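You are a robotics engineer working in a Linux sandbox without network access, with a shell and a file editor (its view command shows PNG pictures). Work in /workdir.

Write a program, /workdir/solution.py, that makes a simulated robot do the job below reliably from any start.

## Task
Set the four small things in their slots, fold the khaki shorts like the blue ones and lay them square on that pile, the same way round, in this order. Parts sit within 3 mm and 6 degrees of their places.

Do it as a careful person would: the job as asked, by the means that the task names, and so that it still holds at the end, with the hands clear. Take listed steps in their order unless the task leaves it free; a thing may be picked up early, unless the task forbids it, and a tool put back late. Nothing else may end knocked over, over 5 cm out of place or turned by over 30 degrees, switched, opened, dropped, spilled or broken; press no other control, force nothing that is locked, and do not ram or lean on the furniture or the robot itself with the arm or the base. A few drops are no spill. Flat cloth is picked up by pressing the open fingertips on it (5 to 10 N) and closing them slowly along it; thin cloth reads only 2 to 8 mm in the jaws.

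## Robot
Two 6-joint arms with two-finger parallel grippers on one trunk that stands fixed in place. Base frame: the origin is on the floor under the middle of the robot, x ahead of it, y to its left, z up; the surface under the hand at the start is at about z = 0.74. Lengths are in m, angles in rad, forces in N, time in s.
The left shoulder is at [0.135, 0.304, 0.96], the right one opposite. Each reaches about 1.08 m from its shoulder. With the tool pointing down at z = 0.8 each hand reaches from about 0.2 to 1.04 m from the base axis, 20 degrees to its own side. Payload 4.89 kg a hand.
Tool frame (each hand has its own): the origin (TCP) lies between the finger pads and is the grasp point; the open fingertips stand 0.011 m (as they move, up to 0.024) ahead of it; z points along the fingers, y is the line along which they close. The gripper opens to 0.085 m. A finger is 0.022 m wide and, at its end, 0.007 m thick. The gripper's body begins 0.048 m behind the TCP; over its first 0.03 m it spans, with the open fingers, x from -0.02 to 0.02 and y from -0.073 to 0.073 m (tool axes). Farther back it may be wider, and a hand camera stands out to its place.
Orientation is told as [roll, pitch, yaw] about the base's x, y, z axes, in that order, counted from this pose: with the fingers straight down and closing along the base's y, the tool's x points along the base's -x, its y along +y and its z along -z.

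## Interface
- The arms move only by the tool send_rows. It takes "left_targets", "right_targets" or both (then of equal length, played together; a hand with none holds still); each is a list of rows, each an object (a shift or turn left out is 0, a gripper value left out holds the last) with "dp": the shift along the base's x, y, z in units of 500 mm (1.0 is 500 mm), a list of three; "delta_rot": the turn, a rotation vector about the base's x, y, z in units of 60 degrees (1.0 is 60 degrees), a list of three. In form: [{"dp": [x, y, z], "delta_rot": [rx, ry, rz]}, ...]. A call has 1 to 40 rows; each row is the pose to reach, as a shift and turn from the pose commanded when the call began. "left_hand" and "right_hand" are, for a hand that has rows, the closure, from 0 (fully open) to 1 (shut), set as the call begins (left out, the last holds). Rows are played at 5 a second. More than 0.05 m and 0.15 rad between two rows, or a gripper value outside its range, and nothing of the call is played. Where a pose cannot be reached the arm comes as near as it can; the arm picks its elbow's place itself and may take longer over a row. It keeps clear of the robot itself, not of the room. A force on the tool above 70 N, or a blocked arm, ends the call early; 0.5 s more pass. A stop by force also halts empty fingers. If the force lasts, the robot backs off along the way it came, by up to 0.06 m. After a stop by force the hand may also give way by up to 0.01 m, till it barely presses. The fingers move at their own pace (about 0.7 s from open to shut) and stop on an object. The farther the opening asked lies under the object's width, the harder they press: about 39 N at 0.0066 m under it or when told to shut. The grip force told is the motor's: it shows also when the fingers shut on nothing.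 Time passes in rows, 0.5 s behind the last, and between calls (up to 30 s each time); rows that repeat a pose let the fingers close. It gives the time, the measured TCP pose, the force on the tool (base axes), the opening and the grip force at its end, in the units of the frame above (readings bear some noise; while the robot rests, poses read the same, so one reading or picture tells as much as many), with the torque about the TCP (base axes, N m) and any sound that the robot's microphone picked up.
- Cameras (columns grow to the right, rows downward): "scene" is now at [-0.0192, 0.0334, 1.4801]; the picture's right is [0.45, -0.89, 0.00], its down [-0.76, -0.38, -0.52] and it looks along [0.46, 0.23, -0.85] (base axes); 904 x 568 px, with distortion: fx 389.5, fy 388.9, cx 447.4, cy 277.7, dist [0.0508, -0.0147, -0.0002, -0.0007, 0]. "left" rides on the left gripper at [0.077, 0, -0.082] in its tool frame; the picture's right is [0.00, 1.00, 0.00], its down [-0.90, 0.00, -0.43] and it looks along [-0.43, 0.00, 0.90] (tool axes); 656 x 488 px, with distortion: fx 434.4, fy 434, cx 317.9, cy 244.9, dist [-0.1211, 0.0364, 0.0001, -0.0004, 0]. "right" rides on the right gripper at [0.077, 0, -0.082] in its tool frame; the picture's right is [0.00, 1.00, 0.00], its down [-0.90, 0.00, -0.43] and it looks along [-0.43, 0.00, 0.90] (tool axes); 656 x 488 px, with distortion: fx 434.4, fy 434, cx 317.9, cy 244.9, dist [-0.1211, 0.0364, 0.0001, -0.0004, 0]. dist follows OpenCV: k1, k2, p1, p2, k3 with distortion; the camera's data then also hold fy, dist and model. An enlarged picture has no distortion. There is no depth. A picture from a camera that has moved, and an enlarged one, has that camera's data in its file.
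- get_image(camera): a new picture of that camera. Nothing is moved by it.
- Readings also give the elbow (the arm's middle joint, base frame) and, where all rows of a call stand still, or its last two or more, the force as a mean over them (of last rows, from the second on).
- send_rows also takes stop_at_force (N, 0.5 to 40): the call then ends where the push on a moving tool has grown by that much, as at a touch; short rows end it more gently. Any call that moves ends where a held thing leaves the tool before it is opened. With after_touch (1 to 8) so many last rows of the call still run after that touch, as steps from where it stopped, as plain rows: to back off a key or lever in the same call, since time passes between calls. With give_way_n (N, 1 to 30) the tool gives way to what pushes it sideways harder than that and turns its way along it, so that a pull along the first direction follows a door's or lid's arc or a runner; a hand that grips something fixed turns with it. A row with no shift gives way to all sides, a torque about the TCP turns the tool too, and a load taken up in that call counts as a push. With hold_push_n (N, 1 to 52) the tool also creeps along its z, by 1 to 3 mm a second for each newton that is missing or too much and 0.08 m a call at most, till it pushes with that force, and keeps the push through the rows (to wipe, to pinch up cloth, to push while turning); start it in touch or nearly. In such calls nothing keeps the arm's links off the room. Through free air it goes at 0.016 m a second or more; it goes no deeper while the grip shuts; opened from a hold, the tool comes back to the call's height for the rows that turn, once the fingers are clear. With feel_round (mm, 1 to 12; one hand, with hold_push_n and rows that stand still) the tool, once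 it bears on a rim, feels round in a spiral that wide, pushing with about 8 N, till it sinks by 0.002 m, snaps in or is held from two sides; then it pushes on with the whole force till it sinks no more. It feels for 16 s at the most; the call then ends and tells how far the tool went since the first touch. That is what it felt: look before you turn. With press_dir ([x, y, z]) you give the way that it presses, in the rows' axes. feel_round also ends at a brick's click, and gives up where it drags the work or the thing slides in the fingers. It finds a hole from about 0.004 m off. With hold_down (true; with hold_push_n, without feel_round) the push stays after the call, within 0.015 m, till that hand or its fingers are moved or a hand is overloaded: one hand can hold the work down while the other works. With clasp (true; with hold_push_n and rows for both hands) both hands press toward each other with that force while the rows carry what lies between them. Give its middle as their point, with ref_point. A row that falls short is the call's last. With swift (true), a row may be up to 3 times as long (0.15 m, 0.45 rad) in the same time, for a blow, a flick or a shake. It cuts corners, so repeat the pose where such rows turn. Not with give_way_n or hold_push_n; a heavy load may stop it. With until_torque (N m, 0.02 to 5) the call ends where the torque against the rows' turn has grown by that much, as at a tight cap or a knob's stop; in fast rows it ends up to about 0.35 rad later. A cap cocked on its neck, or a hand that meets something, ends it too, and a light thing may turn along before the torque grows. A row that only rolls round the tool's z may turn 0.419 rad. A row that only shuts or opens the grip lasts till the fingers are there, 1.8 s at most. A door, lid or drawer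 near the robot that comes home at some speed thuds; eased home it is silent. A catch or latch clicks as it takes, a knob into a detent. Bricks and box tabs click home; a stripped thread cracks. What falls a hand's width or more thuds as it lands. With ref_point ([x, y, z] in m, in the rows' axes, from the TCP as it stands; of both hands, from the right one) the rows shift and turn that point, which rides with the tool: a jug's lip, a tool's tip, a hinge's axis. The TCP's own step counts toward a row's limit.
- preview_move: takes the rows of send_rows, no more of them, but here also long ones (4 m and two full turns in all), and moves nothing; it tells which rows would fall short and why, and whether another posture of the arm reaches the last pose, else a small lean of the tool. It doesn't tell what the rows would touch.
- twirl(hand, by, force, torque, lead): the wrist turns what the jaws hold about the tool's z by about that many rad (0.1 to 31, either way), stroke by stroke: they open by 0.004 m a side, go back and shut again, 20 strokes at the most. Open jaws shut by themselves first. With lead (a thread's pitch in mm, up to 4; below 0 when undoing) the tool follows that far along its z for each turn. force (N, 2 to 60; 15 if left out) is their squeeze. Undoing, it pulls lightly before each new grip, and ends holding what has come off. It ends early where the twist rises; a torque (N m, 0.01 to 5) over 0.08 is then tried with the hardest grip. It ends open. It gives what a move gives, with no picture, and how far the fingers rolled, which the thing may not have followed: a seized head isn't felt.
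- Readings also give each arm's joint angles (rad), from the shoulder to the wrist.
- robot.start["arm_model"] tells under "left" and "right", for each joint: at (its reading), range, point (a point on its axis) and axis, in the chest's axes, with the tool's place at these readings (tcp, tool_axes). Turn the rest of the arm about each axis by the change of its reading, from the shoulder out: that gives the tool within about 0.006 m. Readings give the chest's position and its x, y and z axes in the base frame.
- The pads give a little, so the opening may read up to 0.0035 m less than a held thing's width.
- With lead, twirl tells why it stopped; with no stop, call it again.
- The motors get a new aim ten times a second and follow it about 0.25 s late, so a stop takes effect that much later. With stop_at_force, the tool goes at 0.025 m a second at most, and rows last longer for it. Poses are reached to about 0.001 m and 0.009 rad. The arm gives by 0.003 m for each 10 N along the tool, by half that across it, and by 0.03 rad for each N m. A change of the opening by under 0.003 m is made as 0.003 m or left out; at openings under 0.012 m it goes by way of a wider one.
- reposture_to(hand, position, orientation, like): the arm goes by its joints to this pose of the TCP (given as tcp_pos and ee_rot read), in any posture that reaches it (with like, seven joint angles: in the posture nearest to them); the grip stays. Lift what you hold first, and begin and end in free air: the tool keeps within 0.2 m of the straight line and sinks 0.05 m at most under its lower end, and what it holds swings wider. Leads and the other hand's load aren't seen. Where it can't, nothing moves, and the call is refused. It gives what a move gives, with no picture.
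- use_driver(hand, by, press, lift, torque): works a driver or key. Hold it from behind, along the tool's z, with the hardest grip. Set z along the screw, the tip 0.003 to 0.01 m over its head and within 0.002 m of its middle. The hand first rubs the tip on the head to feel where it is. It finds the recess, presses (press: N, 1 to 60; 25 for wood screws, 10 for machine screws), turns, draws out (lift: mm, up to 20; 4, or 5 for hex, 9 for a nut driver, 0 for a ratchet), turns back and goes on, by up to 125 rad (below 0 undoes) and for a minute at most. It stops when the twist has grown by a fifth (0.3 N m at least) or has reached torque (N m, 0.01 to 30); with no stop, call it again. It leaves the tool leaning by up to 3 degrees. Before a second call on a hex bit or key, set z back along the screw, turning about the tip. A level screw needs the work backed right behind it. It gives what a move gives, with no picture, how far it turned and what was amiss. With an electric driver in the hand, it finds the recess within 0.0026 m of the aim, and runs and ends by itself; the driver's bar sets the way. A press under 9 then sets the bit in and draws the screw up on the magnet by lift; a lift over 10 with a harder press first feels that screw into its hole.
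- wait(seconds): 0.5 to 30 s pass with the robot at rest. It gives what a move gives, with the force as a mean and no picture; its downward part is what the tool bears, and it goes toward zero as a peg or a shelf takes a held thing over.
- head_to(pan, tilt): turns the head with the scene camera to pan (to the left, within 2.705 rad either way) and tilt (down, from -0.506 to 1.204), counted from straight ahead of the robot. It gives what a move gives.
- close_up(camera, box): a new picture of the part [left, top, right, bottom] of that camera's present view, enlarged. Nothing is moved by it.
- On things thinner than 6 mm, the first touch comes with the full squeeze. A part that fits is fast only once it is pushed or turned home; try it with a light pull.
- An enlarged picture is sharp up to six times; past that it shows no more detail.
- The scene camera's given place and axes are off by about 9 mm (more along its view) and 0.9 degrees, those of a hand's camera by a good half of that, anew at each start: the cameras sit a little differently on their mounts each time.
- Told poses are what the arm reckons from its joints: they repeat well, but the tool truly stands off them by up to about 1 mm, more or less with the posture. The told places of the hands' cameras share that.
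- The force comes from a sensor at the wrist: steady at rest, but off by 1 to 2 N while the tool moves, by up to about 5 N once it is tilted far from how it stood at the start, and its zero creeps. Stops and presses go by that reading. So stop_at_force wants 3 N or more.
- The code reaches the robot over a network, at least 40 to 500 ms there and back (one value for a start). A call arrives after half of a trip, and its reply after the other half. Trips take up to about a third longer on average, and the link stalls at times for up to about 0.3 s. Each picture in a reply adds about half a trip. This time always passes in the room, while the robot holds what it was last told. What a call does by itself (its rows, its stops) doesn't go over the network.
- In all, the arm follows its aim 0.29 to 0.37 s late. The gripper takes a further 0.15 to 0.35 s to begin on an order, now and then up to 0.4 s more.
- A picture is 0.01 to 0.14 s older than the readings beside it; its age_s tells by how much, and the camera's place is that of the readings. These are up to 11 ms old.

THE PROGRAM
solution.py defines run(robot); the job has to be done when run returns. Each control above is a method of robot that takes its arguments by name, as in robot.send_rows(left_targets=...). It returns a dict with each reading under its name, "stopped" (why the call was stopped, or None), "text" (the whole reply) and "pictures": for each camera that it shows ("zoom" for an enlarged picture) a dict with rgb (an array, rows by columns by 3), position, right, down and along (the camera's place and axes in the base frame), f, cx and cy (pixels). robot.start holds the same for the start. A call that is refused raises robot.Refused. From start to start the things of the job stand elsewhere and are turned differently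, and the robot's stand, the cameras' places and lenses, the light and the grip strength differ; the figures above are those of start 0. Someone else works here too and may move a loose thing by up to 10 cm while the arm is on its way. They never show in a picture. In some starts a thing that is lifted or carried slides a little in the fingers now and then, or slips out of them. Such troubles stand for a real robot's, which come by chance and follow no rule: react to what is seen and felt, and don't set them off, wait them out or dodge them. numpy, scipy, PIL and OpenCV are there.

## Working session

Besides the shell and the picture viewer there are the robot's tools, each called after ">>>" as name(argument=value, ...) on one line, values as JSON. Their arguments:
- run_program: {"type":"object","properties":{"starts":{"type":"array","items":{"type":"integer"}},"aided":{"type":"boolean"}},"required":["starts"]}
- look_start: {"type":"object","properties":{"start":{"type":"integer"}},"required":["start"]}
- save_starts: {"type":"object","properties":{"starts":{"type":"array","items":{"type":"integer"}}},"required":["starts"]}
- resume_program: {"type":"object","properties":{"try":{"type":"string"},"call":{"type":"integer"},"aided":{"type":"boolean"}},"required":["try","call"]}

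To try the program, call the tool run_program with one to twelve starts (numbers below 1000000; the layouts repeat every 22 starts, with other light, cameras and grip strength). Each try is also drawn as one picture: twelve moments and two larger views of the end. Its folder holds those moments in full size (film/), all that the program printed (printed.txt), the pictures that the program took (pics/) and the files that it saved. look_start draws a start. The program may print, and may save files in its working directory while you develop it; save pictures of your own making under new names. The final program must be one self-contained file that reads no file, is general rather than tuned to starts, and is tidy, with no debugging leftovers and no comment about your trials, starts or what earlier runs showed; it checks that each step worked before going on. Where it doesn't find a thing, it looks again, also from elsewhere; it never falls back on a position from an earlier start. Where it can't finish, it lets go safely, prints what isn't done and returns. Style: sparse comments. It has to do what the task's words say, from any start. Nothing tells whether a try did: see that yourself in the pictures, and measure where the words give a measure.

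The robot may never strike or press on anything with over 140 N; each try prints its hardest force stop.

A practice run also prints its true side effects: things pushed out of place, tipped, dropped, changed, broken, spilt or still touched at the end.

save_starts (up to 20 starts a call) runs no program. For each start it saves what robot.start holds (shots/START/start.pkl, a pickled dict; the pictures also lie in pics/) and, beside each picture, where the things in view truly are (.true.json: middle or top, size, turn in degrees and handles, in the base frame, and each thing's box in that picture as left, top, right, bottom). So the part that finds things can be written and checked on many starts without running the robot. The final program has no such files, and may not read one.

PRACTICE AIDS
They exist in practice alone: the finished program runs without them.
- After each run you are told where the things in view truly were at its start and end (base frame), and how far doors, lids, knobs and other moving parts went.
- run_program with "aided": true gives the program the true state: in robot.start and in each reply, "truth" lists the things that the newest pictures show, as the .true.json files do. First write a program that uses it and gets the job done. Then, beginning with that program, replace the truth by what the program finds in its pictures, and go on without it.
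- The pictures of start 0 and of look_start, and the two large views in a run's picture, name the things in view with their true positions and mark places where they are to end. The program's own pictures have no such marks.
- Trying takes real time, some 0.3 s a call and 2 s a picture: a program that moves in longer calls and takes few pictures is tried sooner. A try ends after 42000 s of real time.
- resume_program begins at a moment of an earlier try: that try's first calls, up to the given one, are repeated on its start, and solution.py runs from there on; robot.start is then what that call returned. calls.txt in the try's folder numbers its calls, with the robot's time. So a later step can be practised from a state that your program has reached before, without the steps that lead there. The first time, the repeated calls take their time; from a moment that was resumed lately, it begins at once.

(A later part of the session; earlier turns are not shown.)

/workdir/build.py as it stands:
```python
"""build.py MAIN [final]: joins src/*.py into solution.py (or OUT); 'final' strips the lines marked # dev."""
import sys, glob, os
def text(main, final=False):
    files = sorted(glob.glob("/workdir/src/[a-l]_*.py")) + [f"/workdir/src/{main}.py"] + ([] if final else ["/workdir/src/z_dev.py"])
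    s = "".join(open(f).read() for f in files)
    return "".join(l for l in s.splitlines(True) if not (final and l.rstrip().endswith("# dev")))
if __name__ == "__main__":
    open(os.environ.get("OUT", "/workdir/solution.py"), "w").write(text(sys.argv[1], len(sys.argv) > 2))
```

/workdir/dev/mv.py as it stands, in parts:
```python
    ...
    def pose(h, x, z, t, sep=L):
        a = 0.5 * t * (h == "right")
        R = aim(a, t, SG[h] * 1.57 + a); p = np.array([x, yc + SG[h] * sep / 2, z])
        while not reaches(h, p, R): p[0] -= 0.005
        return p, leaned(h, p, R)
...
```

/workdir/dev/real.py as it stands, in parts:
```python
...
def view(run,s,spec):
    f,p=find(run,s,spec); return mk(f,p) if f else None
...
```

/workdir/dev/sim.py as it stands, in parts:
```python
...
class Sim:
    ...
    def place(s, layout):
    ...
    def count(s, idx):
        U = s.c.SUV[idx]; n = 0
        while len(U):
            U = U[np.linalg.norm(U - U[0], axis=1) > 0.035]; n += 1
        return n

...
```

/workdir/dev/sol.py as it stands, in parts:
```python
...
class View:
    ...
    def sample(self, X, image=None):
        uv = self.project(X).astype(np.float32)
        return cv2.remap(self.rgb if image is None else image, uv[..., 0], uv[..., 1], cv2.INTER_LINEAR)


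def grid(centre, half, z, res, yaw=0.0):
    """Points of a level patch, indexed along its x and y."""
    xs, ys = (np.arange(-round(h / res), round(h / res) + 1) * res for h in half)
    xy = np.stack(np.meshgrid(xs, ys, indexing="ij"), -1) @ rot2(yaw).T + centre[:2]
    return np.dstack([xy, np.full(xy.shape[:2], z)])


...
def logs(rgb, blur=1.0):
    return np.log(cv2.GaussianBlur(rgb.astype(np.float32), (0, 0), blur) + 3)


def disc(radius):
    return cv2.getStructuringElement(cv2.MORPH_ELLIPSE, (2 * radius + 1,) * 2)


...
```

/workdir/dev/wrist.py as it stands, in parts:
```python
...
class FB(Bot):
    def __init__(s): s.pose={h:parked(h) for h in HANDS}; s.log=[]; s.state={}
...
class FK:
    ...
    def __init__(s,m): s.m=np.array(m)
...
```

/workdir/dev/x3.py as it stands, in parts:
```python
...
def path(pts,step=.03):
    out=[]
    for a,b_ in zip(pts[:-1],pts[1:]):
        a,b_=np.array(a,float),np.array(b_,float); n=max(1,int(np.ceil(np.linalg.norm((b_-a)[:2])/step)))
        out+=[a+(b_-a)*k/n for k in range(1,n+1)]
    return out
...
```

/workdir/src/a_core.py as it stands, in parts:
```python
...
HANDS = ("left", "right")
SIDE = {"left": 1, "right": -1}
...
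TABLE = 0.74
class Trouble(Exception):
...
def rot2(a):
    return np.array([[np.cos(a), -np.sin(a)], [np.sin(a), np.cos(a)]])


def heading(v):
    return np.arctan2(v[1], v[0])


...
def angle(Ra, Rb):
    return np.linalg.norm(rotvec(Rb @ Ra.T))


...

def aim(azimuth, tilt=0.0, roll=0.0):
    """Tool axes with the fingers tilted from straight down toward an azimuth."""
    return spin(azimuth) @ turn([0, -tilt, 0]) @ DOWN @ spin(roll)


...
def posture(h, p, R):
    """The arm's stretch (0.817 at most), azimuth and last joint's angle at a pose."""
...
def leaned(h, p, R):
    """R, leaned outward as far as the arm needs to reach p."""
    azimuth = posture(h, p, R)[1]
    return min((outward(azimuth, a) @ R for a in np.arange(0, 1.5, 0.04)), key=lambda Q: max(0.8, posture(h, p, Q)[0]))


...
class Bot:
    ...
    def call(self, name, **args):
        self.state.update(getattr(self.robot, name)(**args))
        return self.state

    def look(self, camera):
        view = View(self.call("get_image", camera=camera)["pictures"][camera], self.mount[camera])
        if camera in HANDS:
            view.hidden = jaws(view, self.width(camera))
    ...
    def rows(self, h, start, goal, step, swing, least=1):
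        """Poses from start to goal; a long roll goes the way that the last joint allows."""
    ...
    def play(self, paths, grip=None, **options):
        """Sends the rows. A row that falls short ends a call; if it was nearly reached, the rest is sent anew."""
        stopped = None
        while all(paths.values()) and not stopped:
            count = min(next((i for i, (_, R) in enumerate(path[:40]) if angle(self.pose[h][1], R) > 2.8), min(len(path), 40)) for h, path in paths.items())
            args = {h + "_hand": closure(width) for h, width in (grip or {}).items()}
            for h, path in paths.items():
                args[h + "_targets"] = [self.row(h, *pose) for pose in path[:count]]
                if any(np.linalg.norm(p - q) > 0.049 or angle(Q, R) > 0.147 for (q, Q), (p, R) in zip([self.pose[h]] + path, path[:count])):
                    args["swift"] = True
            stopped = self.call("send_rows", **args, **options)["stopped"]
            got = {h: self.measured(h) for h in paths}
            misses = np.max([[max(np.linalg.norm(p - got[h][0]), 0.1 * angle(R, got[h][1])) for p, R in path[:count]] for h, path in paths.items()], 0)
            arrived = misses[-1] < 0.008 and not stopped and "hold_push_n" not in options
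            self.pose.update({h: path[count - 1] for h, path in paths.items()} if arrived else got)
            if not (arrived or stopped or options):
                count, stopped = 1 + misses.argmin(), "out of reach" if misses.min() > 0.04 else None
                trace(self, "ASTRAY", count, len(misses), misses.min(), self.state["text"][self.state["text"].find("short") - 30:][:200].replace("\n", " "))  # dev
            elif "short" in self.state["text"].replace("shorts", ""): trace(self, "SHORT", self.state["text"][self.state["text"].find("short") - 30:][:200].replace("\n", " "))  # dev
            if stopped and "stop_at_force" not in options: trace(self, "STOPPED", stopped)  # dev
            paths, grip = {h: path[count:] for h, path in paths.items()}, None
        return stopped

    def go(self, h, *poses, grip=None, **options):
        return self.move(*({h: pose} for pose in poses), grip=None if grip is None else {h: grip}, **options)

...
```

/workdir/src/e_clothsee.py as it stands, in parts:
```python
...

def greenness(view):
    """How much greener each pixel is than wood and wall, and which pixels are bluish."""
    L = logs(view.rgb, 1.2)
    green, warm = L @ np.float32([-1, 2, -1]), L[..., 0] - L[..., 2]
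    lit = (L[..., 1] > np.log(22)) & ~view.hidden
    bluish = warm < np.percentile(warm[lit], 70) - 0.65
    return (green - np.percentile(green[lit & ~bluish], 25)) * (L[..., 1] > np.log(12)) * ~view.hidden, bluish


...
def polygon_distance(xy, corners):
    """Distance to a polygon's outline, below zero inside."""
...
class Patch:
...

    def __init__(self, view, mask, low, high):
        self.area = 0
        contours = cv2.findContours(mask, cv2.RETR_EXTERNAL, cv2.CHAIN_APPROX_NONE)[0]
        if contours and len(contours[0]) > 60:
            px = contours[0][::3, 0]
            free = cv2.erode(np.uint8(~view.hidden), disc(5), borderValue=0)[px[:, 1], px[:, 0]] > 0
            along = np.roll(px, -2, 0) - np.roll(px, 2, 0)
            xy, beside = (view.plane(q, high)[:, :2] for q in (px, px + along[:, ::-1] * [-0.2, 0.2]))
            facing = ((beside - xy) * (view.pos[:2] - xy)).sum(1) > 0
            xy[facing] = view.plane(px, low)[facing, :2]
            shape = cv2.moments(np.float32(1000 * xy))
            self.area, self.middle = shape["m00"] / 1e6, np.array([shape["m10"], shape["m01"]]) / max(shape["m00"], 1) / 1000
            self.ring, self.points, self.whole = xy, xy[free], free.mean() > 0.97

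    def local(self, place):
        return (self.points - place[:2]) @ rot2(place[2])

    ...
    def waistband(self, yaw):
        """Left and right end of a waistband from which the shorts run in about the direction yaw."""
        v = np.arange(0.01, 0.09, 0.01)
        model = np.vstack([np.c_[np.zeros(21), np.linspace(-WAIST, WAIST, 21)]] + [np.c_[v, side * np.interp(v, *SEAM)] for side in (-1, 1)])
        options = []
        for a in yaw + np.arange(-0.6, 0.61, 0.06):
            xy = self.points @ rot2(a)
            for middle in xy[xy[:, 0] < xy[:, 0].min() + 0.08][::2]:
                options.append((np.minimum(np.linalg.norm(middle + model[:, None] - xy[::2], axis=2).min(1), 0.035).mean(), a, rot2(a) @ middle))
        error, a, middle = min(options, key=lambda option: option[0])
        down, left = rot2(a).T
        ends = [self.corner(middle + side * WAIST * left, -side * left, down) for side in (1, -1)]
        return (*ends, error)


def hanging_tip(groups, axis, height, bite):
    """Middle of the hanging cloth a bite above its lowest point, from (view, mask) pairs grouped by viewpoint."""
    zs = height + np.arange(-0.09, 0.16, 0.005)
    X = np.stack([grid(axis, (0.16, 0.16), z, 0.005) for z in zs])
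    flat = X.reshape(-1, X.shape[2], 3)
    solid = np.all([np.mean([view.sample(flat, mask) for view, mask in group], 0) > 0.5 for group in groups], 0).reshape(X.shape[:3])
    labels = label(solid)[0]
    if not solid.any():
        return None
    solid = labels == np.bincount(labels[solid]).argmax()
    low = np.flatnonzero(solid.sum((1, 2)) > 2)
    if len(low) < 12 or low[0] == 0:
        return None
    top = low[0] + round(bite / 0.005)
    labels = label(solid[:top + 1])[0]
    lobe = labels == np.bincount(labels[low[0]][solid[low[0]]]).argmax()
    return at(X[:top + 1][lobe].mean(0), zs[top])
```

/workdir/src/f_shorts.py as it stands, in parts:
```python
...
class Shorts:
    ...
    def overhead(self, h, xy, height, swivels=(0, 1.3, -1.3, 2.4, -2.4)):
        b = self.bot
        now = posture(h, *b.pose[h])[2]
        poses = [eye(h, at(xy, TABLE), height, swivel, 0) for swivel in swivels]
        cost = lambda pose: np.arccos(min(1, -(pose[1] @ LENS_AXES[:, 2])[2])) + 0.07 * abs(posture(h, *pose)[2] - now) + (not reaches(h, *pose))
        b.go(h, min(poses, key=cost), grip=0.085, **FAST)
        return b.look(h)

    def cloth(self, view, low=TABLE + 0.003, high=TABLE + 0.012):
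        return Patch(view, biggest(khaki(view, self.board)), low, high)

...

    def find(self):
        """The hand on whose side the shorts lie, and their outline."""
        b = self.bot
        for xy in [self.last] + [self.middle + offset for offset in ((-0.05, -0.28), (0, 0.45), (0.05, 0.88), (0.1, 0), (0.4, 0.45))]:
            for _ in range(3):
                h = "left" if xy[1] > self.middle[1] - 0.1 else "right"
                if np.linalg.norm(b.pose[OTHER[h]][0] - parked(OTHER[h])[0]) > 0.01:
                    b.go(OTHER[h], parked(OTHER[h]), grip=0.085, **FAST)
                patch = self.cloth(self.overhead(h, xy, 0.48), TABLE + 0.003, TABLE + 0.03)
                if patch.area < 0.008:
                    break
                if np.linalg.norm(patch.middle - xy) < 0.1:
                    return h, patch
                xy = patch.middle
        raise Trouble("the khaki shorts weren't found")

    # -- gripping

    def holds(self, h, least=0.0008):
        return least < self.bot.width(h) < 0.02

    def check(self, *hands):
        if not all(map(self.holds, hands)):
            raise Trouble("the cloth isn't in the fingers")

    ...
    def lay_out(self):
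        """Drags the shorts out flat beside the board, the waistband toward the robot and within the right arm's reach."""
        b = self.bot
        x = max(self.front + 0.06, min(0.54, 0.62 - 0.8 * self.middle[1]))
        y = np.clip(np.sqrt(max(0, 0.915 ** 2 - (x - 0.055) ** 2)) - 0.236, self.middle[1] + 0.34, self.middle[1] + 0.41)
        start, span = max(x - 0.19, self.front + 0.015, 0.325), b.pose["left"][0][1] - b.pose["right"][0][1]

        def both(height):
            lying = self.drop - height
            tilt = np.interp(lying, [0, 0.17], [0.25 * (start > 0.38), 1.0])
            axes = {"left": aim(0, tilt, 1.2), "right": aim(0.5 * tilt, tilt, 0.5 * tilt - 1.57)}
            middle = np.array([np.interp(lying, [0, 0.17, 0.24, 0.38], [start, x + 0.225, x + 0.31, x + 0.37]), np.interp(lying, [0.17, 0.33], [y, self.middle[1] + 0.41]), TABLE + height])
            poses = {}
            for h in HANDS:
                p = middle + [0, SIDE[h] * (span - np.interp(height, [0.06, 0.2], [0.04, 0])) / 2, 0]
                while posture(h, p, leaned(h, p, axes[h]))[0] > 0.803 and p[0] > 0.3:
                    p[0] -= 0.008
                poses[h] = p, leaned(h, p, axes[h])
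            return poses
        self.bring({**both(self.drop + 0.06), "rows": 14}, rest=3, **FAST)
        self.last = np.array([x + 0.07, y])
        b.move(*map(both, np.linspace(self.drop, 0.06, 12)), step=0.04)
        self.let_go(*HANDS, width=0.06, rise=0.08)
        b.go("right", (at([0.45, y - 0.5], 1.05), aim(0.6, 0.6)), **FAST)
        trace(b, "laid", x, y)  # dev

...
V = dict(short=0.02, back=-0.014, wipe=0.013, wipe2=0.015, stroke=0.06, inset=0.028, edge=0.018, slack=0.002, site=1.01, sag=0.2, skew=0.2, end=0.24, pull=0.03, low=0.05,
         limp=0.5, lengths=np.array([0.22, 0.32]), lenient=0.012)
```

```bash
cd /workdir && sed -n 1,80p src/d_parts.py; sed -n 208,252p src/d_parts.py; cat dev/wrist.py; cat dev/smoke.py; cat dev/s13.py
```

```text
class Kit:
    """Finds the caddy and seats the parts with the left hand."""

    def __init__(self, bot):
        self.bot = bot
        self.caddy = None
        self.edge = None
        self.lying = {}
        self.failed = []
        self.done, self.felt = set(), set()

    def world(self, xy, z):
        return at(self.caddy[:2] + rot2(self.caddy[2]) @ xy, z)

    def local(self, xy):
        return (xy[..., :2] - self.caddy[:2]) @ rot2(self.caddy[2])

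    def in_caddy(self, p):
        return box_distance(self.local(p), np.array([0.062, 0.095])) < 0

    def survey(self):
        b = self.bot
        b.move({h: parked(h) for h in HANDS}, grip={h: 0.085 for h in HANDS}, **FAST)
        for pan, tilt in ((0.15, 0.85), (-0.3, 0.9), (0.5, 0.8), (0.0, 0.55), (0.0, 1.15)):
            b.call("head_to", pan=pan, tilt=tilt)
            self.caddy, score = find_caddy(b.look("scene"), [0.7, 0.1], (0.55, 0.6), np.arange(-np.pi, np.pi, 0.12), 0.003)
            if score > 0.62 and self.calibrate("left"):
                self.find_edge()
                for h in HANDS:
                    b.go(h, b.shifted(h, 0.05 * UP), parked(h), **FAST)
                    if h == "left":
                        self.calibrate("right")
                return
        raise Trouble("the caddy wasn't found")

    def caddy_in(self, view):
        place, score = find_caddy(view, self.caddy, (0.15, 0.17), self.caddy[2] + np.arange(-0.12, 0.13, 0.03), 0.0012)
        return slot_edges(view, place) if score > 0.6 else {}

    def calibrate(self, h):
        """Measures how the hand's camera sits on its mount, from views of the empty slots."""
        b, shots = self.bot, []
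        for offset, distance, swivel, slant in (((0, 0), 0.24, -1.2, 0.35), ((0, 0), 0.24, 1.2, 0.35), ((0.03, 0), 0.36, 0, 0.1), ((-0.14, 0), 0.4, 0.4 * SIDE[h], 0)):
            b.go(h, eye(h, self.world(offset, RIM), distance, swivel, slant), **FAST)
            view = b.look(h)
            edges = self.caddy_in(view)
            if edges:
                shots.append((view, edges))
        if len(shots) < 3:
            return False
        mount, caddy, error = calibrate(shots, self.caddy)
        trace(b, "calibrated", h, mount, caddy, error, len(shots))  # dev
        if error < 0.0005:
            b.mount[h], self.caddy = mount, caddy if h == "left" else self.caddy
        return error < 0.0005

    def relocate(self):
        """Measures the caddy's place anew by its empty slots."""
        self.bot.go("left", eye("left", at(self.caddy, RIM), 0.24, 0.4, 0.2), **FAST)
        view, known = self.bot.look("left"), self.caddy
        edges = slot_edges(view, known, set(PARTS) - self.done)
        if edges:
            self.caddy = least_squares(lambda p: 1000 * np.r_[slot_misfit(view, edges, p), 0.02 * (p - known)], known, x_scale=0.005, loss="soft_l1", f_scale=0.3).x
        trace(self.bot, "relocated", self.caddy - known, list(edges))  # dev

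    def find_edge(self):
        """The bench's front edge, along the caddy's x."""
        view = self.bot.look("left")
        X = grid(self.world([-0.27, 0], 0), (0.07, 0.26), TABLE, 0.001, self.caddy[2])
        top = view.sample(X, logs(view.rgb) @ np.float32([3, 0.5, -3]))[:, abs(self.local(X[0])[:, 1]) > 0.12]
        step = np.median(cv2.filter2D(top, -1, np.sign(np.arange(-12.0, 13))[:, None]), axis=1)
        self.edge = self.local(X[step.argmax(), 0])[0]
        trace(self.bot, "edge", self.edge)  # dev

    def slot(self, name):
        size, middle = PARTS[name]
        return self.world(middle, FLOOR + size[2] / 2), spin(self.caddy[2] + np.pi / 2)

        return carried, down

    def settle(self, name, near):
        nudged = False
        for attempt in range(10):
            pose = None
            for twist in ((0, 0.6), (0.5, -0.5), (-0.5, 0))[attempt // 2 % 3]:
                pose = pose or (None if near is None else self.inspect(name, near, twist))
            if pose is None:
                self.lying.pop(name, None)
                self.search(set(PARTS) - self.done)
                near = self.lying.get(name, [None])[0]
                continue
            self.lying[name] = pose[0], (pose[0] + grid([0, 0], np.array(PARTS[name][0][:2]) / 2, 0, 0.004).reshape(-1, 3) @ pose[1].T)[:, :2]
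            if self.seated(name, *pose):
                self.done.add(name)
                return
            if nudged and not self.in_caddy(pose[0]):
                self.relocate()
            plan = self.plan(name, *pose)
            trace(self.bot, "plan", name, *((plan[0][0], plan[1][0], plan[2], plan[0][1][:, 2], plan[1][1][:, 2]) if plan else ()))  # dev
            near = pose[0] + 0.005 * UP
            if plan:
                nudged |= self.in_caddy(pose[0])
                carried, down = self.shift(*plan[:3])
                (self.felt.add if down else self.felt.discard)(name)
                near = plan[3] + 0.005 * UP if carried else None

    def seat_all(self):
        """Seats the parts, those in the middle of the board first."""
        guess = lambda name: self.lying.get(name, [None])[0]
        for _ in range(2):
            todo = [name for name in PARTS if name not in self.done]
            if todo:
                self.search(todo)
            for name in sorted(todo, key=lambda name: 1 if guess(name) is None else np.linalg.norm(self.local(guess(name)) + [0.13, 0])):
                self.settle(name, guess(name))

    def verify(self):
        """Looks whether the seated parts are still in their slots; the caddy may have been nudged."""
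        poses = {name: self.inspect(name, self.slot(name)[0]) or self.inspect(name, self.slot(name)[0], 0.6) for name in sorted(self.done)}
        shifts = [pose[0] - self.slot(name)[0] for name, pose in poses.items() if pose]
        if len(shifts) > 2:
            self.caddy = self.caddy + at(np.median(shifts, 0), 0)
        self.done = {name for name, pose in poses.items() if pose and self.seated(name, *pose)}
"""lowest arm parts along every commanded path (dry run, no physics)"""
import sys,os,subprocess,numpy as np
subprocess.run("OUT=dev/sol.py python3 build.py m_none", shell=True, cwd="/workdir"); sys.path.insert(0,"/workdir/dev")
import sol; from sol import *
sol.PEEK[0]=False
M=dict(L0=(.395,.03),L1=(.495,.03),L2=(.395,.13),L3=(.445,.18),L6=(.495,.08),L7=(.445,.08),L10=(.495,.13),L14=(.495,.23),L4=(.795,.13),L5=(.745,.08),L12=(.845,.08))
def parts(h,p,R):
    w=p-.242*R[:,2]; az=posture(h,p,R)[1]; lat=np.array([-np.sin(az),np.cos(az),0]); axis=unit(np.cross(R[:,2],lat)); w1=w-.1*axis
    return dict(w2=w,w1=w1,fore=w1-SIDE[h]*-.134*lat,cam=p+R@LENS)
class FB(Bot):
    def __init__(s): s.pose={h:parked(h) for h in HANDS}; s.log=[]; s.state={}
    def play(s,paths,grip=None,**o):
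        for h,P in paths.items(): s.log+=[(h,*q) for q in P]; s.pose[h]=P[-1]
    def width(s,h): return .004
    def preview(s,*a): return ""
class FK:
    edge=-.272
    def __init__(s,m): s.m=np.array(m)
    def world(s,xy,z): return at(s.m+[.078,0]+xy,z)
def report(name,b,m):
    out=[]
    for h in HANDS:
        rows=[(k,q,p) for hh,p,R in b.log if hh==h for k,q in parts(h,p,R).items() if k!="cam"]
        if not rows: continue
        k,q,p=min(rows,key=lambda r:r[1][2]+(9 if r[1][0]<m[0]-.194-.05 else 0)); near=[r for r in rows if box_distance(r[1][:2]-m,np.array([.145,.11]))<.05]
        out.append(f"{h[0]} {k} {1000*(q[2]-.74):.0f} at {(q[:2]-m).round(2)} tcp {p.round(2)}"+(f" over board {1000*(min(r[1][2] for r in near)-.74):.0f}" if near else ""))
    print(name," | ".join(out)); b.log=[]
if __name__=="__main__":
  for name,m in M.items():
    b=FB(); sh=Shorts(b,FK(m)); m=np.array(m)
    b.pose={h:(sh.top+[-.04,.31*SIDE[h],-.09],aim(0,.9,1.57*SIDE[h])) for h in HANDS}; sh.lay_out(); report(name+" lay ",b,m)
    if len(sys.argv)>1:
        sh.rolls={"left":1.57,"right":-1.57}; sh.apart=.152; b.pose=sh.bar(np.array([.6,.36,1.29]),0); sh.fold(); report(name+" fold",b,m)
"""smoke.py MAIN layout [final]: runs a main on the surrogate with the small parts stubbed"""
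import sys, os, importlib, subprocess
os.environ["OMP_NUM_THREADS"] = os.environ["OPENBLAS_NUM_THREADS"] = "1"
main, layout = sys.argv[1], int(sys.argv[2]); d = f"/tmp/smoke/x_start{154+layout}"; os.makedirs(d, exist_ok=True)
subprocess.run(f"OUT={d}/smk.py python3 build.py {main} {' '.join(sys.argv[3:4])}", shell=True, cwd="/workdir"); os.chdir(d); sys.path[:0] = [d, "/workdir/dev"]
import numpy as np, smk
from sim import Sim, HEAPR, sheet
from xs import PARS, score, txt
s = Sim(layout, 0, **PARS[1], res=(10, 12, 7)); bx, by = s.board
s.c.flat((bx - .15, by + .45), 0); s.c.v[:] = 0; s.calm = 40
def survey(k):
    k.caddy = np.array([bx + .078, by, 0]); k.edge = -.272; k.bot.move({h: smk.parked(h) for h in smk.HANDS}, **smk.FAST)
smk.Kit.survey = survey; smk.Kit.seat_all = lambda k: k.done.update(smk.PARTS); smk.Kit.verify = lambda k: None
smk.run(s); print(layout, round(s.t), txt(score(s)), len(s.short), s.short[:6])
if os.path.exists("log.txt"): print("".join(l[:110].split("| L")[0] + ("" if l.startswith("[") else "\n") for l in open("log.txt")))
"""from a flat lay on. s13.py "[(layout,par,var)]" """
from hs import *
def f(job):
    layout,k,var=job; tag=f"{layout}_{k}"+"".join(f"_{a}{b}" for a,b in var.items()); logto("flat"+tag)
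    sh=fresh(layout,k,layout); s=sh.bot.robot; ims=[]; V0=dict(sol.V); sol.V.update(var); sol.V["lenient"]=1; ot=sol.trace
    x = max(sh.front + 0.06, min(0.54, 0.62 - 0.8 * sh.middle[1])); y = np.clip(np.sqrt(max(0, 0.915 ** 2 - (x - 0.055) ** 2)) - 0.236, sh.middle[1] + 0.34, sh.middle[1] + 0.41)
    s.c.flat((x,y),0); s.c.v[:]=0; sh.last=np.array([x+.07,y])
    sh.take_hems=lambda h:None; sh.regain=lambda:None; sh.lay_out=lambda:None
    def tr(b,*a):
        ot(b,*a); P={h:s.H[h].p for h in HANDS}
        if a[0] in ("doubled","pack","landed"):
            s.H["left"].p=np.array([0,2,1.]); ims.append(top(s,f"{tag} "+(txt(score(s))[:24] if a[0] in ("pack",) else ""),size=240,span=.8 if a[0] in("waistband","doubled") else .5)); s.H["left"].p=P["left"]
        if a[0] in ("over site",): ims.append(side(s,f"{a[0]} {s.t:.0f}",size=240,span=.7,az=np.pi+a[2]))
    sol.trace=tr
    try: sh.attempt(.03); r="ok"
    except Trouble as e: r=str(e)
    except Exception: r=traceback.format_exc()
    sol.trace=ot; sol.V.update(V0)
    print(tag,r,txt(score(s)),round(s.t),len(s.short),s.short[:3],flush=True)
    return (ims[:5]+[np.zeros((240,240,3),np.uint8)]*5)[:5]
if __name__=="__main__": par(f,eval(sys.argv[1]),5)
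```

```bash
cd /workdir && sed -n 113,119p src/d_parts.py; cat dev/real.py | head -40; for d in runs/020*; do echo $d; grep -hE "\] (pack |edges|pile )" $d/log.txt | sed 's/| L.*//' | grep -v "pack up" | cut -c1-130; done
```

```text
    def seated(self, name, p, R):
        """A part that was felt to sink into its slot need only be seen there."""
        goal, Q = self.slot(name)
        off = np.linalg.norm((p - goal)[:2])
        square = (name == "tape" or abs(R[:, 0] @ Q[:, 1]) < 0.1) and R[2, 2] > np.cos(0.11)
        return off < 0.006 if name in self.felt else square and off < 0.003 and p[2] < goal[2] - 0.001

"""View objects from saved pictures"""
import sys,os,re,json,subprocess,numpy as np,cv2
subprocess.run("OUT=dev/sol.py python3 build.py m_none", shell=True, cwd="/workdir"); sys.path.insert(0,"/workdir/dev")
import sol; from sol import *
from pk import find,pics
from pile import lines,vec
def mk(f,p):
    c=json.load(open(f[:-4]+".json")); c["rgb"]=cv2.imread(f)[...,::-1]; v=View(c,np.array(p["mount"]))
    if p["cam"] in HANDS: v.hidden=jaws(v,p[p["cam"]+"_width"])
    return v
def view(run,s,spec):
    f,p=find(run,s,spec); return mk(f,p) if f else None
MID={0:(.395,.03),1:(.495,.03),2:(.395,.13),9:(.395,.13),13:(.395,.13),3:(.445,.18),21:(.445,.18),4:(.795,.13),5:(.745,.08),16:(.745,.08),6:(.495,.08),17:(.495,.08),10:(.495,.13),18:(.495,.13),12:(.845,.08),15:(.845,.08),14:(.495,.23)}
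def shorts(s):
    m=np.array(MID.get(int(s)%22,(.445,.08))); k=Kit(None); k.caddy=np.array([m[0]+.078,m[1],0]); k.edge=-.272; return Shorts(None,k)
def sheet(ims,cols):
    ims=list(ims)+[ims[0]*0]*(-len(ims)%cols); cv2.imwrite("/workdir/pics/m.png",np.vstack([np.hstack(ims[i:i+cols]) for i in range(0,len(ims),cols)]))
runs/020_start176
[271.0|3900] pile [0.4401, 0.8867, 0.0375] 0.0029 0.0697 True 
[273.4|3908] pack [0.6891, 0.1884, -0.7644] 0.0035 [0.0068, -0.0009] 0.0107 -0.0167 0.0726 True 
[296.6|4713] pack [0.4277, 0.8911, -0.0028] 0.0039 [0.0022, 0.0129] 0.0119 -0.0128 0.0736 True 
[296.6|4713] edges [-0.0191, -0.0032, -0.0095, 0.0144] [-0.0124, 0.0043, -0.0403] 
runs/020_start177
[325.0|4895] pile [0.5959, 0.8897, 6.358] 0.0034 0.0692 True 
[329.3|4905] pack [0.791, 0.1957, -0.8397] 0.0047 [0.0036, 0.0194] 0.0149 -0.0163 0.0713 True 
[364.3|5928] pack [0.5938, 0.8984, 0.1068] 0.0067 [0.0021, 0.0287] 0.0218 -0.0189 0.0727 True 
[364.3|5928] edges [-0.0021, -0.008, 0.0006, 0.0226] [-0.0021, 0.0087, 0.032] 
runs/020_start178
[419.3|5374] pile [0.4557, 1.0021, -0.047] 0.0031 0.0695 True 
[423.9|5385] pack [0.7071, 0.311, -0.9586] 0.0109 [0.0075, 0.0421] 0.0263 -0.0213 0.0776 True 
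[459.1|6161] pack [0.4613, 0.9983, -0.0064] 0.0085 [-0.0094, 0.0182] 0.0255 -0.0316 0.0702 False 
[459.1|6161] edges [0.0029, -0.0107, -0.0057, 0.0037] [0.0056, -0.0039, 0.0406] 
runs/020_start179
[308.4|5168] pile [0.5868, 1.0532, 6.2907] 0.0036 0.0688 False 
[312.4|5180] pack [0.7859, 0.2575, -0.836] 0.0042 [0.0079, -0.019] 0.0062 -0.0202 0.0705 True 
[348.6|6098] pack [0.5799, 1.0453, -0.0672] 0.0032 [0.0065, -0.0107] 0.0052 -0.0141 0.0696 False 
[348.6|6098] edges [-0.0084, 0.0021, -0.0012, 0.0002] [-0.007, -0.0079, -0.0747] 
runs/020_start180
[345.3|4883] pile [0.9277, 0.9884, 6.0521] 0.0037 0.0686 False 
[348.9|4895] pack [0.7738, -0.1314, -0.0153] 0.0091 [-0.0016, 0.0038] 0.0245 -0.0285 0.0646 False 
[418.1|6506] pack [0.9019, 0.9593, -0.4828] 0.0121 [0.0098, 0.0452] 0.029 -0.0256 0.0765 False 
[418.1|6506] edges [-0.0128, -0.0617, -0.0104, 0.0025] [-0.0258, -0.0292, -0.2517] 
runs/020_start181
[321.7|5193] pile [0.8378, 0.9676, -0.0353] 0.0032 0.0694 True 
[325.1|5203] pack [0.726, -0.1999, -0.0906] 0.0054 [0.0127, 0.0037] 0.0244 -0.034 0.0714 False 
[389.7|6732] pack [0.8188, 0.9682, -0.1428] 0.0073 [0.009, 0.0133] 0.0254 -0.0186 0.0732 False 
[389.7|6732] edges [-0.0252, -0.0076, -0.0123, 0.0163] [-0.019, 0.0006, -0.1076] 
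runs/020_start186
[283.5|3832] pile [0.5299, 0.9886, 6.304] 0.0029 0.0695 False 
[286.7|3842] pack [0.8334, 0.2024, -0.8545] 0.0036 [0.0077, 0.0021] 0.0158 -0.0118 0.073 True 
[313.7|4706] pack [0.5248, 0.9915, -0.0008] 0.0045 [0.0036, 0.0041] 0.0166 -0.0136 0.0718 False 
[313.7|4706] edges [-0.0067, 0.0022, -0.0015, 0.0077] [-0.0051, 0.0029, -0.0215] 
runs/020_start188
[287.7|5008] pile [0.968, 0.9343, -0.1587] 0.0038 0.0686 True 
[292.1|5021] pack [0.7569, -0.2132, -0.0502] 0.0064 [0.0143, -0.0025] 0.0107 -0.0339 0.0685 True 
[356.0|6669] pack [0.9729, 0.9452, -0.1203] 0.0066 [0.0042, 0.027] 0.0199 -0.0219 0.0708 True 
[356.0|6669] edges [-0.0001, -0.0015, 0.0086, 0.0278] [0.0049, 0.0109, 0.0384] 
runs/020_start190
[279.2|3891] pile [0.5188, 1.1145, -0.0826] 0.0027 0.0685 False 
[283.0|3902] pack [0.6383, -0.0544, -0.0718] 0.0037 [0.0066, -0.0197] 0.0039 -0.0184 0.0681 False 
runs/020_start191
[269.8|4438] pile [0.9423, 0.9359, 5.9649] 0.0035 0.0692 True 
[272.8|4447] pack [0.8272, -0.2069, -0.1012] 0.0061 [0.0113, -0.0135] 0.0096 -0.0243 0.0676 False 
[331.9|6305] pack [0.9303, 0.9358, -0.3497] 0.0035 [0.0112, 0.0058] 0.011 -0.0163 0.0723 False 
[331.9|6305] edges [-0.0152, 0.0005, -0.0051, 0.0102] [-0.012, -0.0001, -0.0315] 
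runs/020_start192
[262.8|4442] pile [0.8194, 0.9346, -0.1299] 0.0032 0.0695 True 
[266.6|4453] pack [0.7196, -0.2081, -0.0494] 0.0048 [0.0006, -0.0156] 0.007 -0.0216 0.0679 False 
runs/020_start195
[279.3|4182] pile [0.516, 0.9304, 6.0981] 0.0033 0.0693 True 
[282.6|4191] pack [0.746, 0.2505, -0.8404] 0.0069 [0.0144, 0.0262] 0.0247 -0.0204 0.0739 True 
[309.8|5106] pack [0.5044, 0.9312, -0.2335] 0.0068 [0.0103, 0.0224] 0.0241 -0.0178 0.0728 False 
[309.8|5106] edges [-0.0184, -0.0186, -0.0045, 0.0088] [-0.0116, 0.0007, -0.0484] 
```

```bash
cd /workdir && cp -r src /tmp/src_pre021 && python3 - <<'EOF'
import re
def sub(path, old, new, count=1):
    s = open(path).read()
    assert s.count(old) >= 1, (path, old)
    open(path, "w").write(s.replace(old, new, count))

# core
A = "src/a_core.py"
sub(A, """        self.state.update(getattr(self.robot, name)(**args))
        return self.state
""", """        try:
            self.state.update(getattr(self.robot, name)(**args))
        except self.robot.Refused as refusal:
            self.state["stopped"] = f"refused: {refusal}"
        return self.state
""")
sub(A, """        \"\"\"Sends the rows. A row that falls short ends a call; if it was nearly reached, the rest is sent anew.\"\"\"
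        stopped = None
""", """        \"\"\"Sends the rows. A row that falls short ends a call; if it was nearly reached, the rest is sent anew.\"\"\"
        stopped, detours = None, 0
""")
sub(A, """            paths, grip = {h: path[count:] for h, path in paths.items()}, None
""", """            paths, grip = {h: path[count:] for h, path in paths.items()}, None
            if detours < 3 and any(path and beyond(self.pose[h], path[0], 2.9) for h, path in paths.items()):
                paths = {h: self.rows(h, self.pose[h], path[0], 1, 9, 2) + path[1:] for h, path in paths.items()}
                detours += 1
""")
sub(A, """                if any(np.linalg.norm(p - q) > 0.049 or angle(Q, R) > 0.147 for (q, Q), (p, R) in zip([self.pose[h]] + path, path[:count])):
""", """                if any(beyond(a, b, 0.98) for a, b in zip([self.pose[h]] + path, path[:count])):
""")
sub(A, """def aim(azimuth""", """def beyond(a, b, rows):
    \"\"\"Whether two poses lie farther apart than so many plain rows.\"\"\"
    return np.linalg.norm(b[0] - a[0]) > 0.05 * rows or angle(a[1], b[1]) > 0.15 * rows


def aim(azimuth""")

# edge
sub("src/d_parts.py", """        top = view.sample(X, logs(view.rgb) @ np.float32([3, 0.5, -3]))[:, abs(self.local(X[0])[:, 1]) > 0.12]
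        step = np.median(cv2.filter2D(top, -1, np.sign(np.arange(-12.0, 13))[:, None]), axis=1)
        self.edge = self.local(X[step.argmax(), 0])[0]
""", """        X = X[:, abs(self.local(X[0])[:, 1]) > 0.12]
        step = cv2.filter2D(view.sample(X, logs(view.rgb) @ np.float32([3, 0.5, -3])), -1, np.sign(np.arange(-12.0, 13))[:, None])
        seen = cv2.erode(view.sample(X, np.uint8(~view.hidden)), np.ones((29, 1), np.uint8))
        self.edge = self.local(X[(step * seen).mean(1).argmax(), 0])[0]
""")

# seeing cloth
E = "src/e_clothsee.py"
sub(E, """

def greenness(view):""", """# the part of their top that has no seam or edge
PANEL = np.array([[-0.11, 0.125], [0.06, 0.125], [0.06, 0], [-0.11, -0.065]])


def greenness(view):""")
sub(E, """    def __init__(self, view, mask, low, high):
        self.area = 0
""", """    def __init__(self, view, mask, low, high):
        self.view, self.area = view, 0
""")
sub(E, """        return (*ends, error)
""", """        return (*ends, error)

    def front_up(self, middle, down):
        \"\"\"Whether the seam under the waistband dips in the middle, as it does on the front alone.\"\"\"
        light = self.view.sample(grid(middle + 0.045 * down, (0.04, 0.17), TABLE + 0.005, 0.001, heading(down)), logs(self.view.rgb, 0.7)[..., 1])
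        line = cv2.GaussianBlur(light, (0, 0), sigmaX=6, sigmaY=4) - cv2.GaussianBlur(light, (0, 0), sigmaX=6, sigmaY=1)
        edge, side = self.local([*middle, heading(down)]), np.linspace(-0.17, 0.17, line.shape[1])
        edge = edge[(edge[:, 0] < 0.03) & (abs(edge[:, 1]) < 0.17)]
        depth = 0.001 * line[25:70].argmax(0) - np.polyval(np.polyfit(edge[:, 1], edge[:, 0], 2), side)
        dip = np.median(depth[abs(side) < 0.05]) - np.median(depth[abs(side) > 0.13])
        self.dip = dip  # dev
        return dip > 0.006

    def creased(self, place, z):
        \"\"\"Share of the folded shorts' plain top that shows ridges.\"\"\"
        X = grid(place, (0.13, 0.14), z, 0.001, place[2])
        light = cv2.GaussianBlur(self.view.sample(X, logs(self.view.rgb, 0.7)[..., 1]), (0, 0), 1.5)
        seen = cv2.erode(self.view.sample(X, np.uint8(~self.view.hidden)), disc(6)) > 0
        plain = seen & (polygon_distance((X[..., :2] - place[:2]) @ rot2(place[2]), PANEL) < 0)
        return (np.hypot(*np.gradient(light))[plain] > 0.02).sum() / max(plain.sum(), 1)
""")
sub(E, "        return (self.points - place[:2]) @ rot2(place[2])", "        return (self.points - place[:2]) @ rot2(place[2])")

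F = "src/f_shorts.py"
s = open(F).read()
a, b = s.index("    def find(self):"), s.index("    # -- gripping")
s = s[:a] + '''    def find(self):
        for xy in [self.last] + [self.middle + offset for offset in ((-0.05, -0.28), (0, 0.45), (0.05, 0.88), (0.1, 0), (0.4, 0.45))]:
            for _ in range(3):
                patch = self.cloth(self.overhead(V["first"], xy, 0.48), TABLE + 0.003, TABLE + 0.03)
                if patch.area < 0.008:
                    break
                if np.linalg.norm(patch.middle - xy) < 0.1:
                    return patch
                xy = patch.middle
        raise Trouble("the khaki shorts weren't found")

''' + s[b:]
s = s.replace('''        b = self.bot
        h, patch = self.find()
''', '''        b, h, patch = self.bot, V["first"], self.find()
''')
s = s.replace('''            tilt = np.interp(lying, [0, 0.17], [0.25 * (start > 0.38), 1.0])
            axes = {"left": aim(0, tilt, 1.2), "right": aim(0.5 * tilt, tilt, 0.5 * tilt - 1.57)}
''', '''            tilt = np.interp(lying, [0, 0.17], [0.25 * (start > 0.38), 0.88])
''')
s = s.replace('''            for h in HANDS:
                p = middle + [0, SIDE[h] * (span - np.interp(height, [0.06, 0.2], [0.04, 0])) / 2, 0]
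                while posture(h, p, leaned(h, p, axes[h]))[0] > 0.803 and p[0] > 0.3:
                    p[0] -= 0.008
                poses[h] = p, leaned(h, p, axes[h])
''', '''            for h, roll in zip(HANDS, (1.2, -1.57)):
                p = middle + [0, SIDE[h] * (span - np.interp(height, [0.07, 0.2], [0.04, 0])) / 2, 0]
                R = aim(0.5 * tilt, tilt, 0.5 * tilt + roll)
                axes = lambda: leaned(h, p, R) if lying < 0.17 else R
                while posture(h, p, axes())[0] > 0.803 and p[0] > 0.3:
                    p[0] -= 0.008
                poses[h] = p, axes()
''')
s = s.replace("np.linspace(self.drop, 0.06, 12)", "np.linspace(self.drop, 0.07, 12)")
open(F, "w").write(s)
EOF
cd dev && python3 wrist.py | cut -c1-220; cd ..; cp src/f_shorts.py /tmp/new_f.py; cp /tmp/src_pre021/f_shorts.py src/f_shorts.py; cd dev; echo OLD; python3 wrist.py | cut -c1-220; cp /tmp/new_f.py ../src/f_shorts.py
```

```text
L0 lay  l w1 147 at [0.28 0.59] tcp [0.9  0.73 0.81] | r w1 147 at [0.28 0.01] tcp [0.9  0.15 0.81] over board 313
L1 lay  l w1 147 at [0.18 0.59] tcp [0.9  0.73 0.81] | r w1 147 at [0.18 0.01] tcp [0.9  0.15 0.81] over board 147
L2 lay  l w1 148 at [0.26 0.58] tcp [0.88 0.83 0.81] | r w1 147 at [0.25 0.  ] tcp [0.87 0.25 0.81] over board 297
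L3 lay  l w1 149 at [0.18 0.58] tcp [0.84 0.88 0.81] over board 876 | r w1 148 at [0.16 0.  ] tcp [0.82 0.3  0.81] over board 148
L6 lay  l w1 147 at [0.19 0.59] tcp [0.9  0.78 0.81] | r w1 147 at [0.18 0.01] tcp [0.9  0.2  0.81] over board 147
L7 lay  l w1 147 at [0.24 0.59] tcp [0.9  0.78 0.81] | r w1 147 at [0.23 0.01] tcp [0.9  0.2  0.81] over board 247
L10 lay  l w1 148 at [0.16 0.58] tcp [0.88 0.83 0.81] | r w1 147 at [0.15 0.  ] tcp [0.87 0.25 0.81] over board 147
L14 lay  l w1 150 at [0.09 0.57] tcp [0.8  0.93 0.81] over board 876 | r w1 149 at [ 0.05 -0.  ] tcp [0.76 0.35 0.81] over board 149
L4 lay  l w1 147 at [0.01 0.59] tcp [1.02 0.83 0.81] | r w1 147 at [-0.14  0.  ] tcp [0.87 0.25 0.81] over board 147
L5 lay  l w1 147 at [0.01 0.59] tcp [0.97 0.78 0.81] | r w1 147 at [-0.06  0.01] tcp [0.91 0.2  0.81] over board 147
L12 lay  l w1 147 at [-0.02  0.59] tcp [1.05 0.78 0.81] | r w1 147 at [-0.15  0.01] tcp [0.91 0.2  0.81] over board 147
OLD
L0 lay  l w1 113 at [0.26 0.66] tcp [0.91 0.73 0.8 ] | r w1 107 at [ 0.29 -0.  ] tcp [0.91 0.15 0.8 ] over board 277
L1 lay  l w1 113 at [0.16 0.66] tcp [0.91 0.73 0.8 ] | r w1 107 at [ 0.19 -0.  ] tcp [0.91 0.15 0.8 ] over board 107
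L2 lay  l w1 116 at [0.24 0.65] tcp [0.88 0.83 0.8 ] | r w1 107 at [ 0.26 -0.01] tcp [0.88 0.25 0.8 ] over board 260
L3 lay  l w1 119 at [0.15 0.65] tcp [0.84 0.88 0.8 ] over board 876 | r w1 107 at [ 0.16 -0.01] tcp [0.83 0.3  0.8 ] over board 107
L6 lay  l w1 114 at [0.16 0.66] tcp [0.91 0.78 0.8 ] | r w1 107 at [ 0.19 -0.  ] tcp [0.91 0.2  0.8 ] over board 107
L7 lay  l w1 114 at [0.21 0.66] tcp [0.91 0.78 0.8 ] | r w1 107 at [ 0.24 -0.  ] tcp [0.91 0.2  0.8 ] over board 209
L10 lay  l w1 116 at [0.14 0.65] tcp [0.88 0.83 0.8 ] | r w1 107 at [ 0.16 -0.01] tcp [0.88 0.25 0.8 ] over board 107
L14 lay  l w1 123 at [0.06 0.64] tcp [0.8  0.93 0.8 ] over board 876 | r w1 97 at [ 0.06 -0.02] tcp [0.77 0.35 0.8 ] over board 97
L4 lay  l w1 95 at [-0.02  0.66] tcp [1.03 0.83 0.8 ] | r w1 96 at [-0.14 -0.01] tcp [0.88 0.25 0.8 ] over board 96
L5 lay  l w1 113 at [-0.02  0.66] tcp [0.98 0.78 0.8 ] | r w1 107 at [-0.06 -0.  ] tcp [0.91 0.2  0.8 ] over board 107
L12 lay  l w1 112 at [-0.05  0.67] tcp [1.05 0.78 0.8 ] | r w1 96 at [-0.15 -0.  ] tcp [0.92 0.2  0.8 ] over board 96
```

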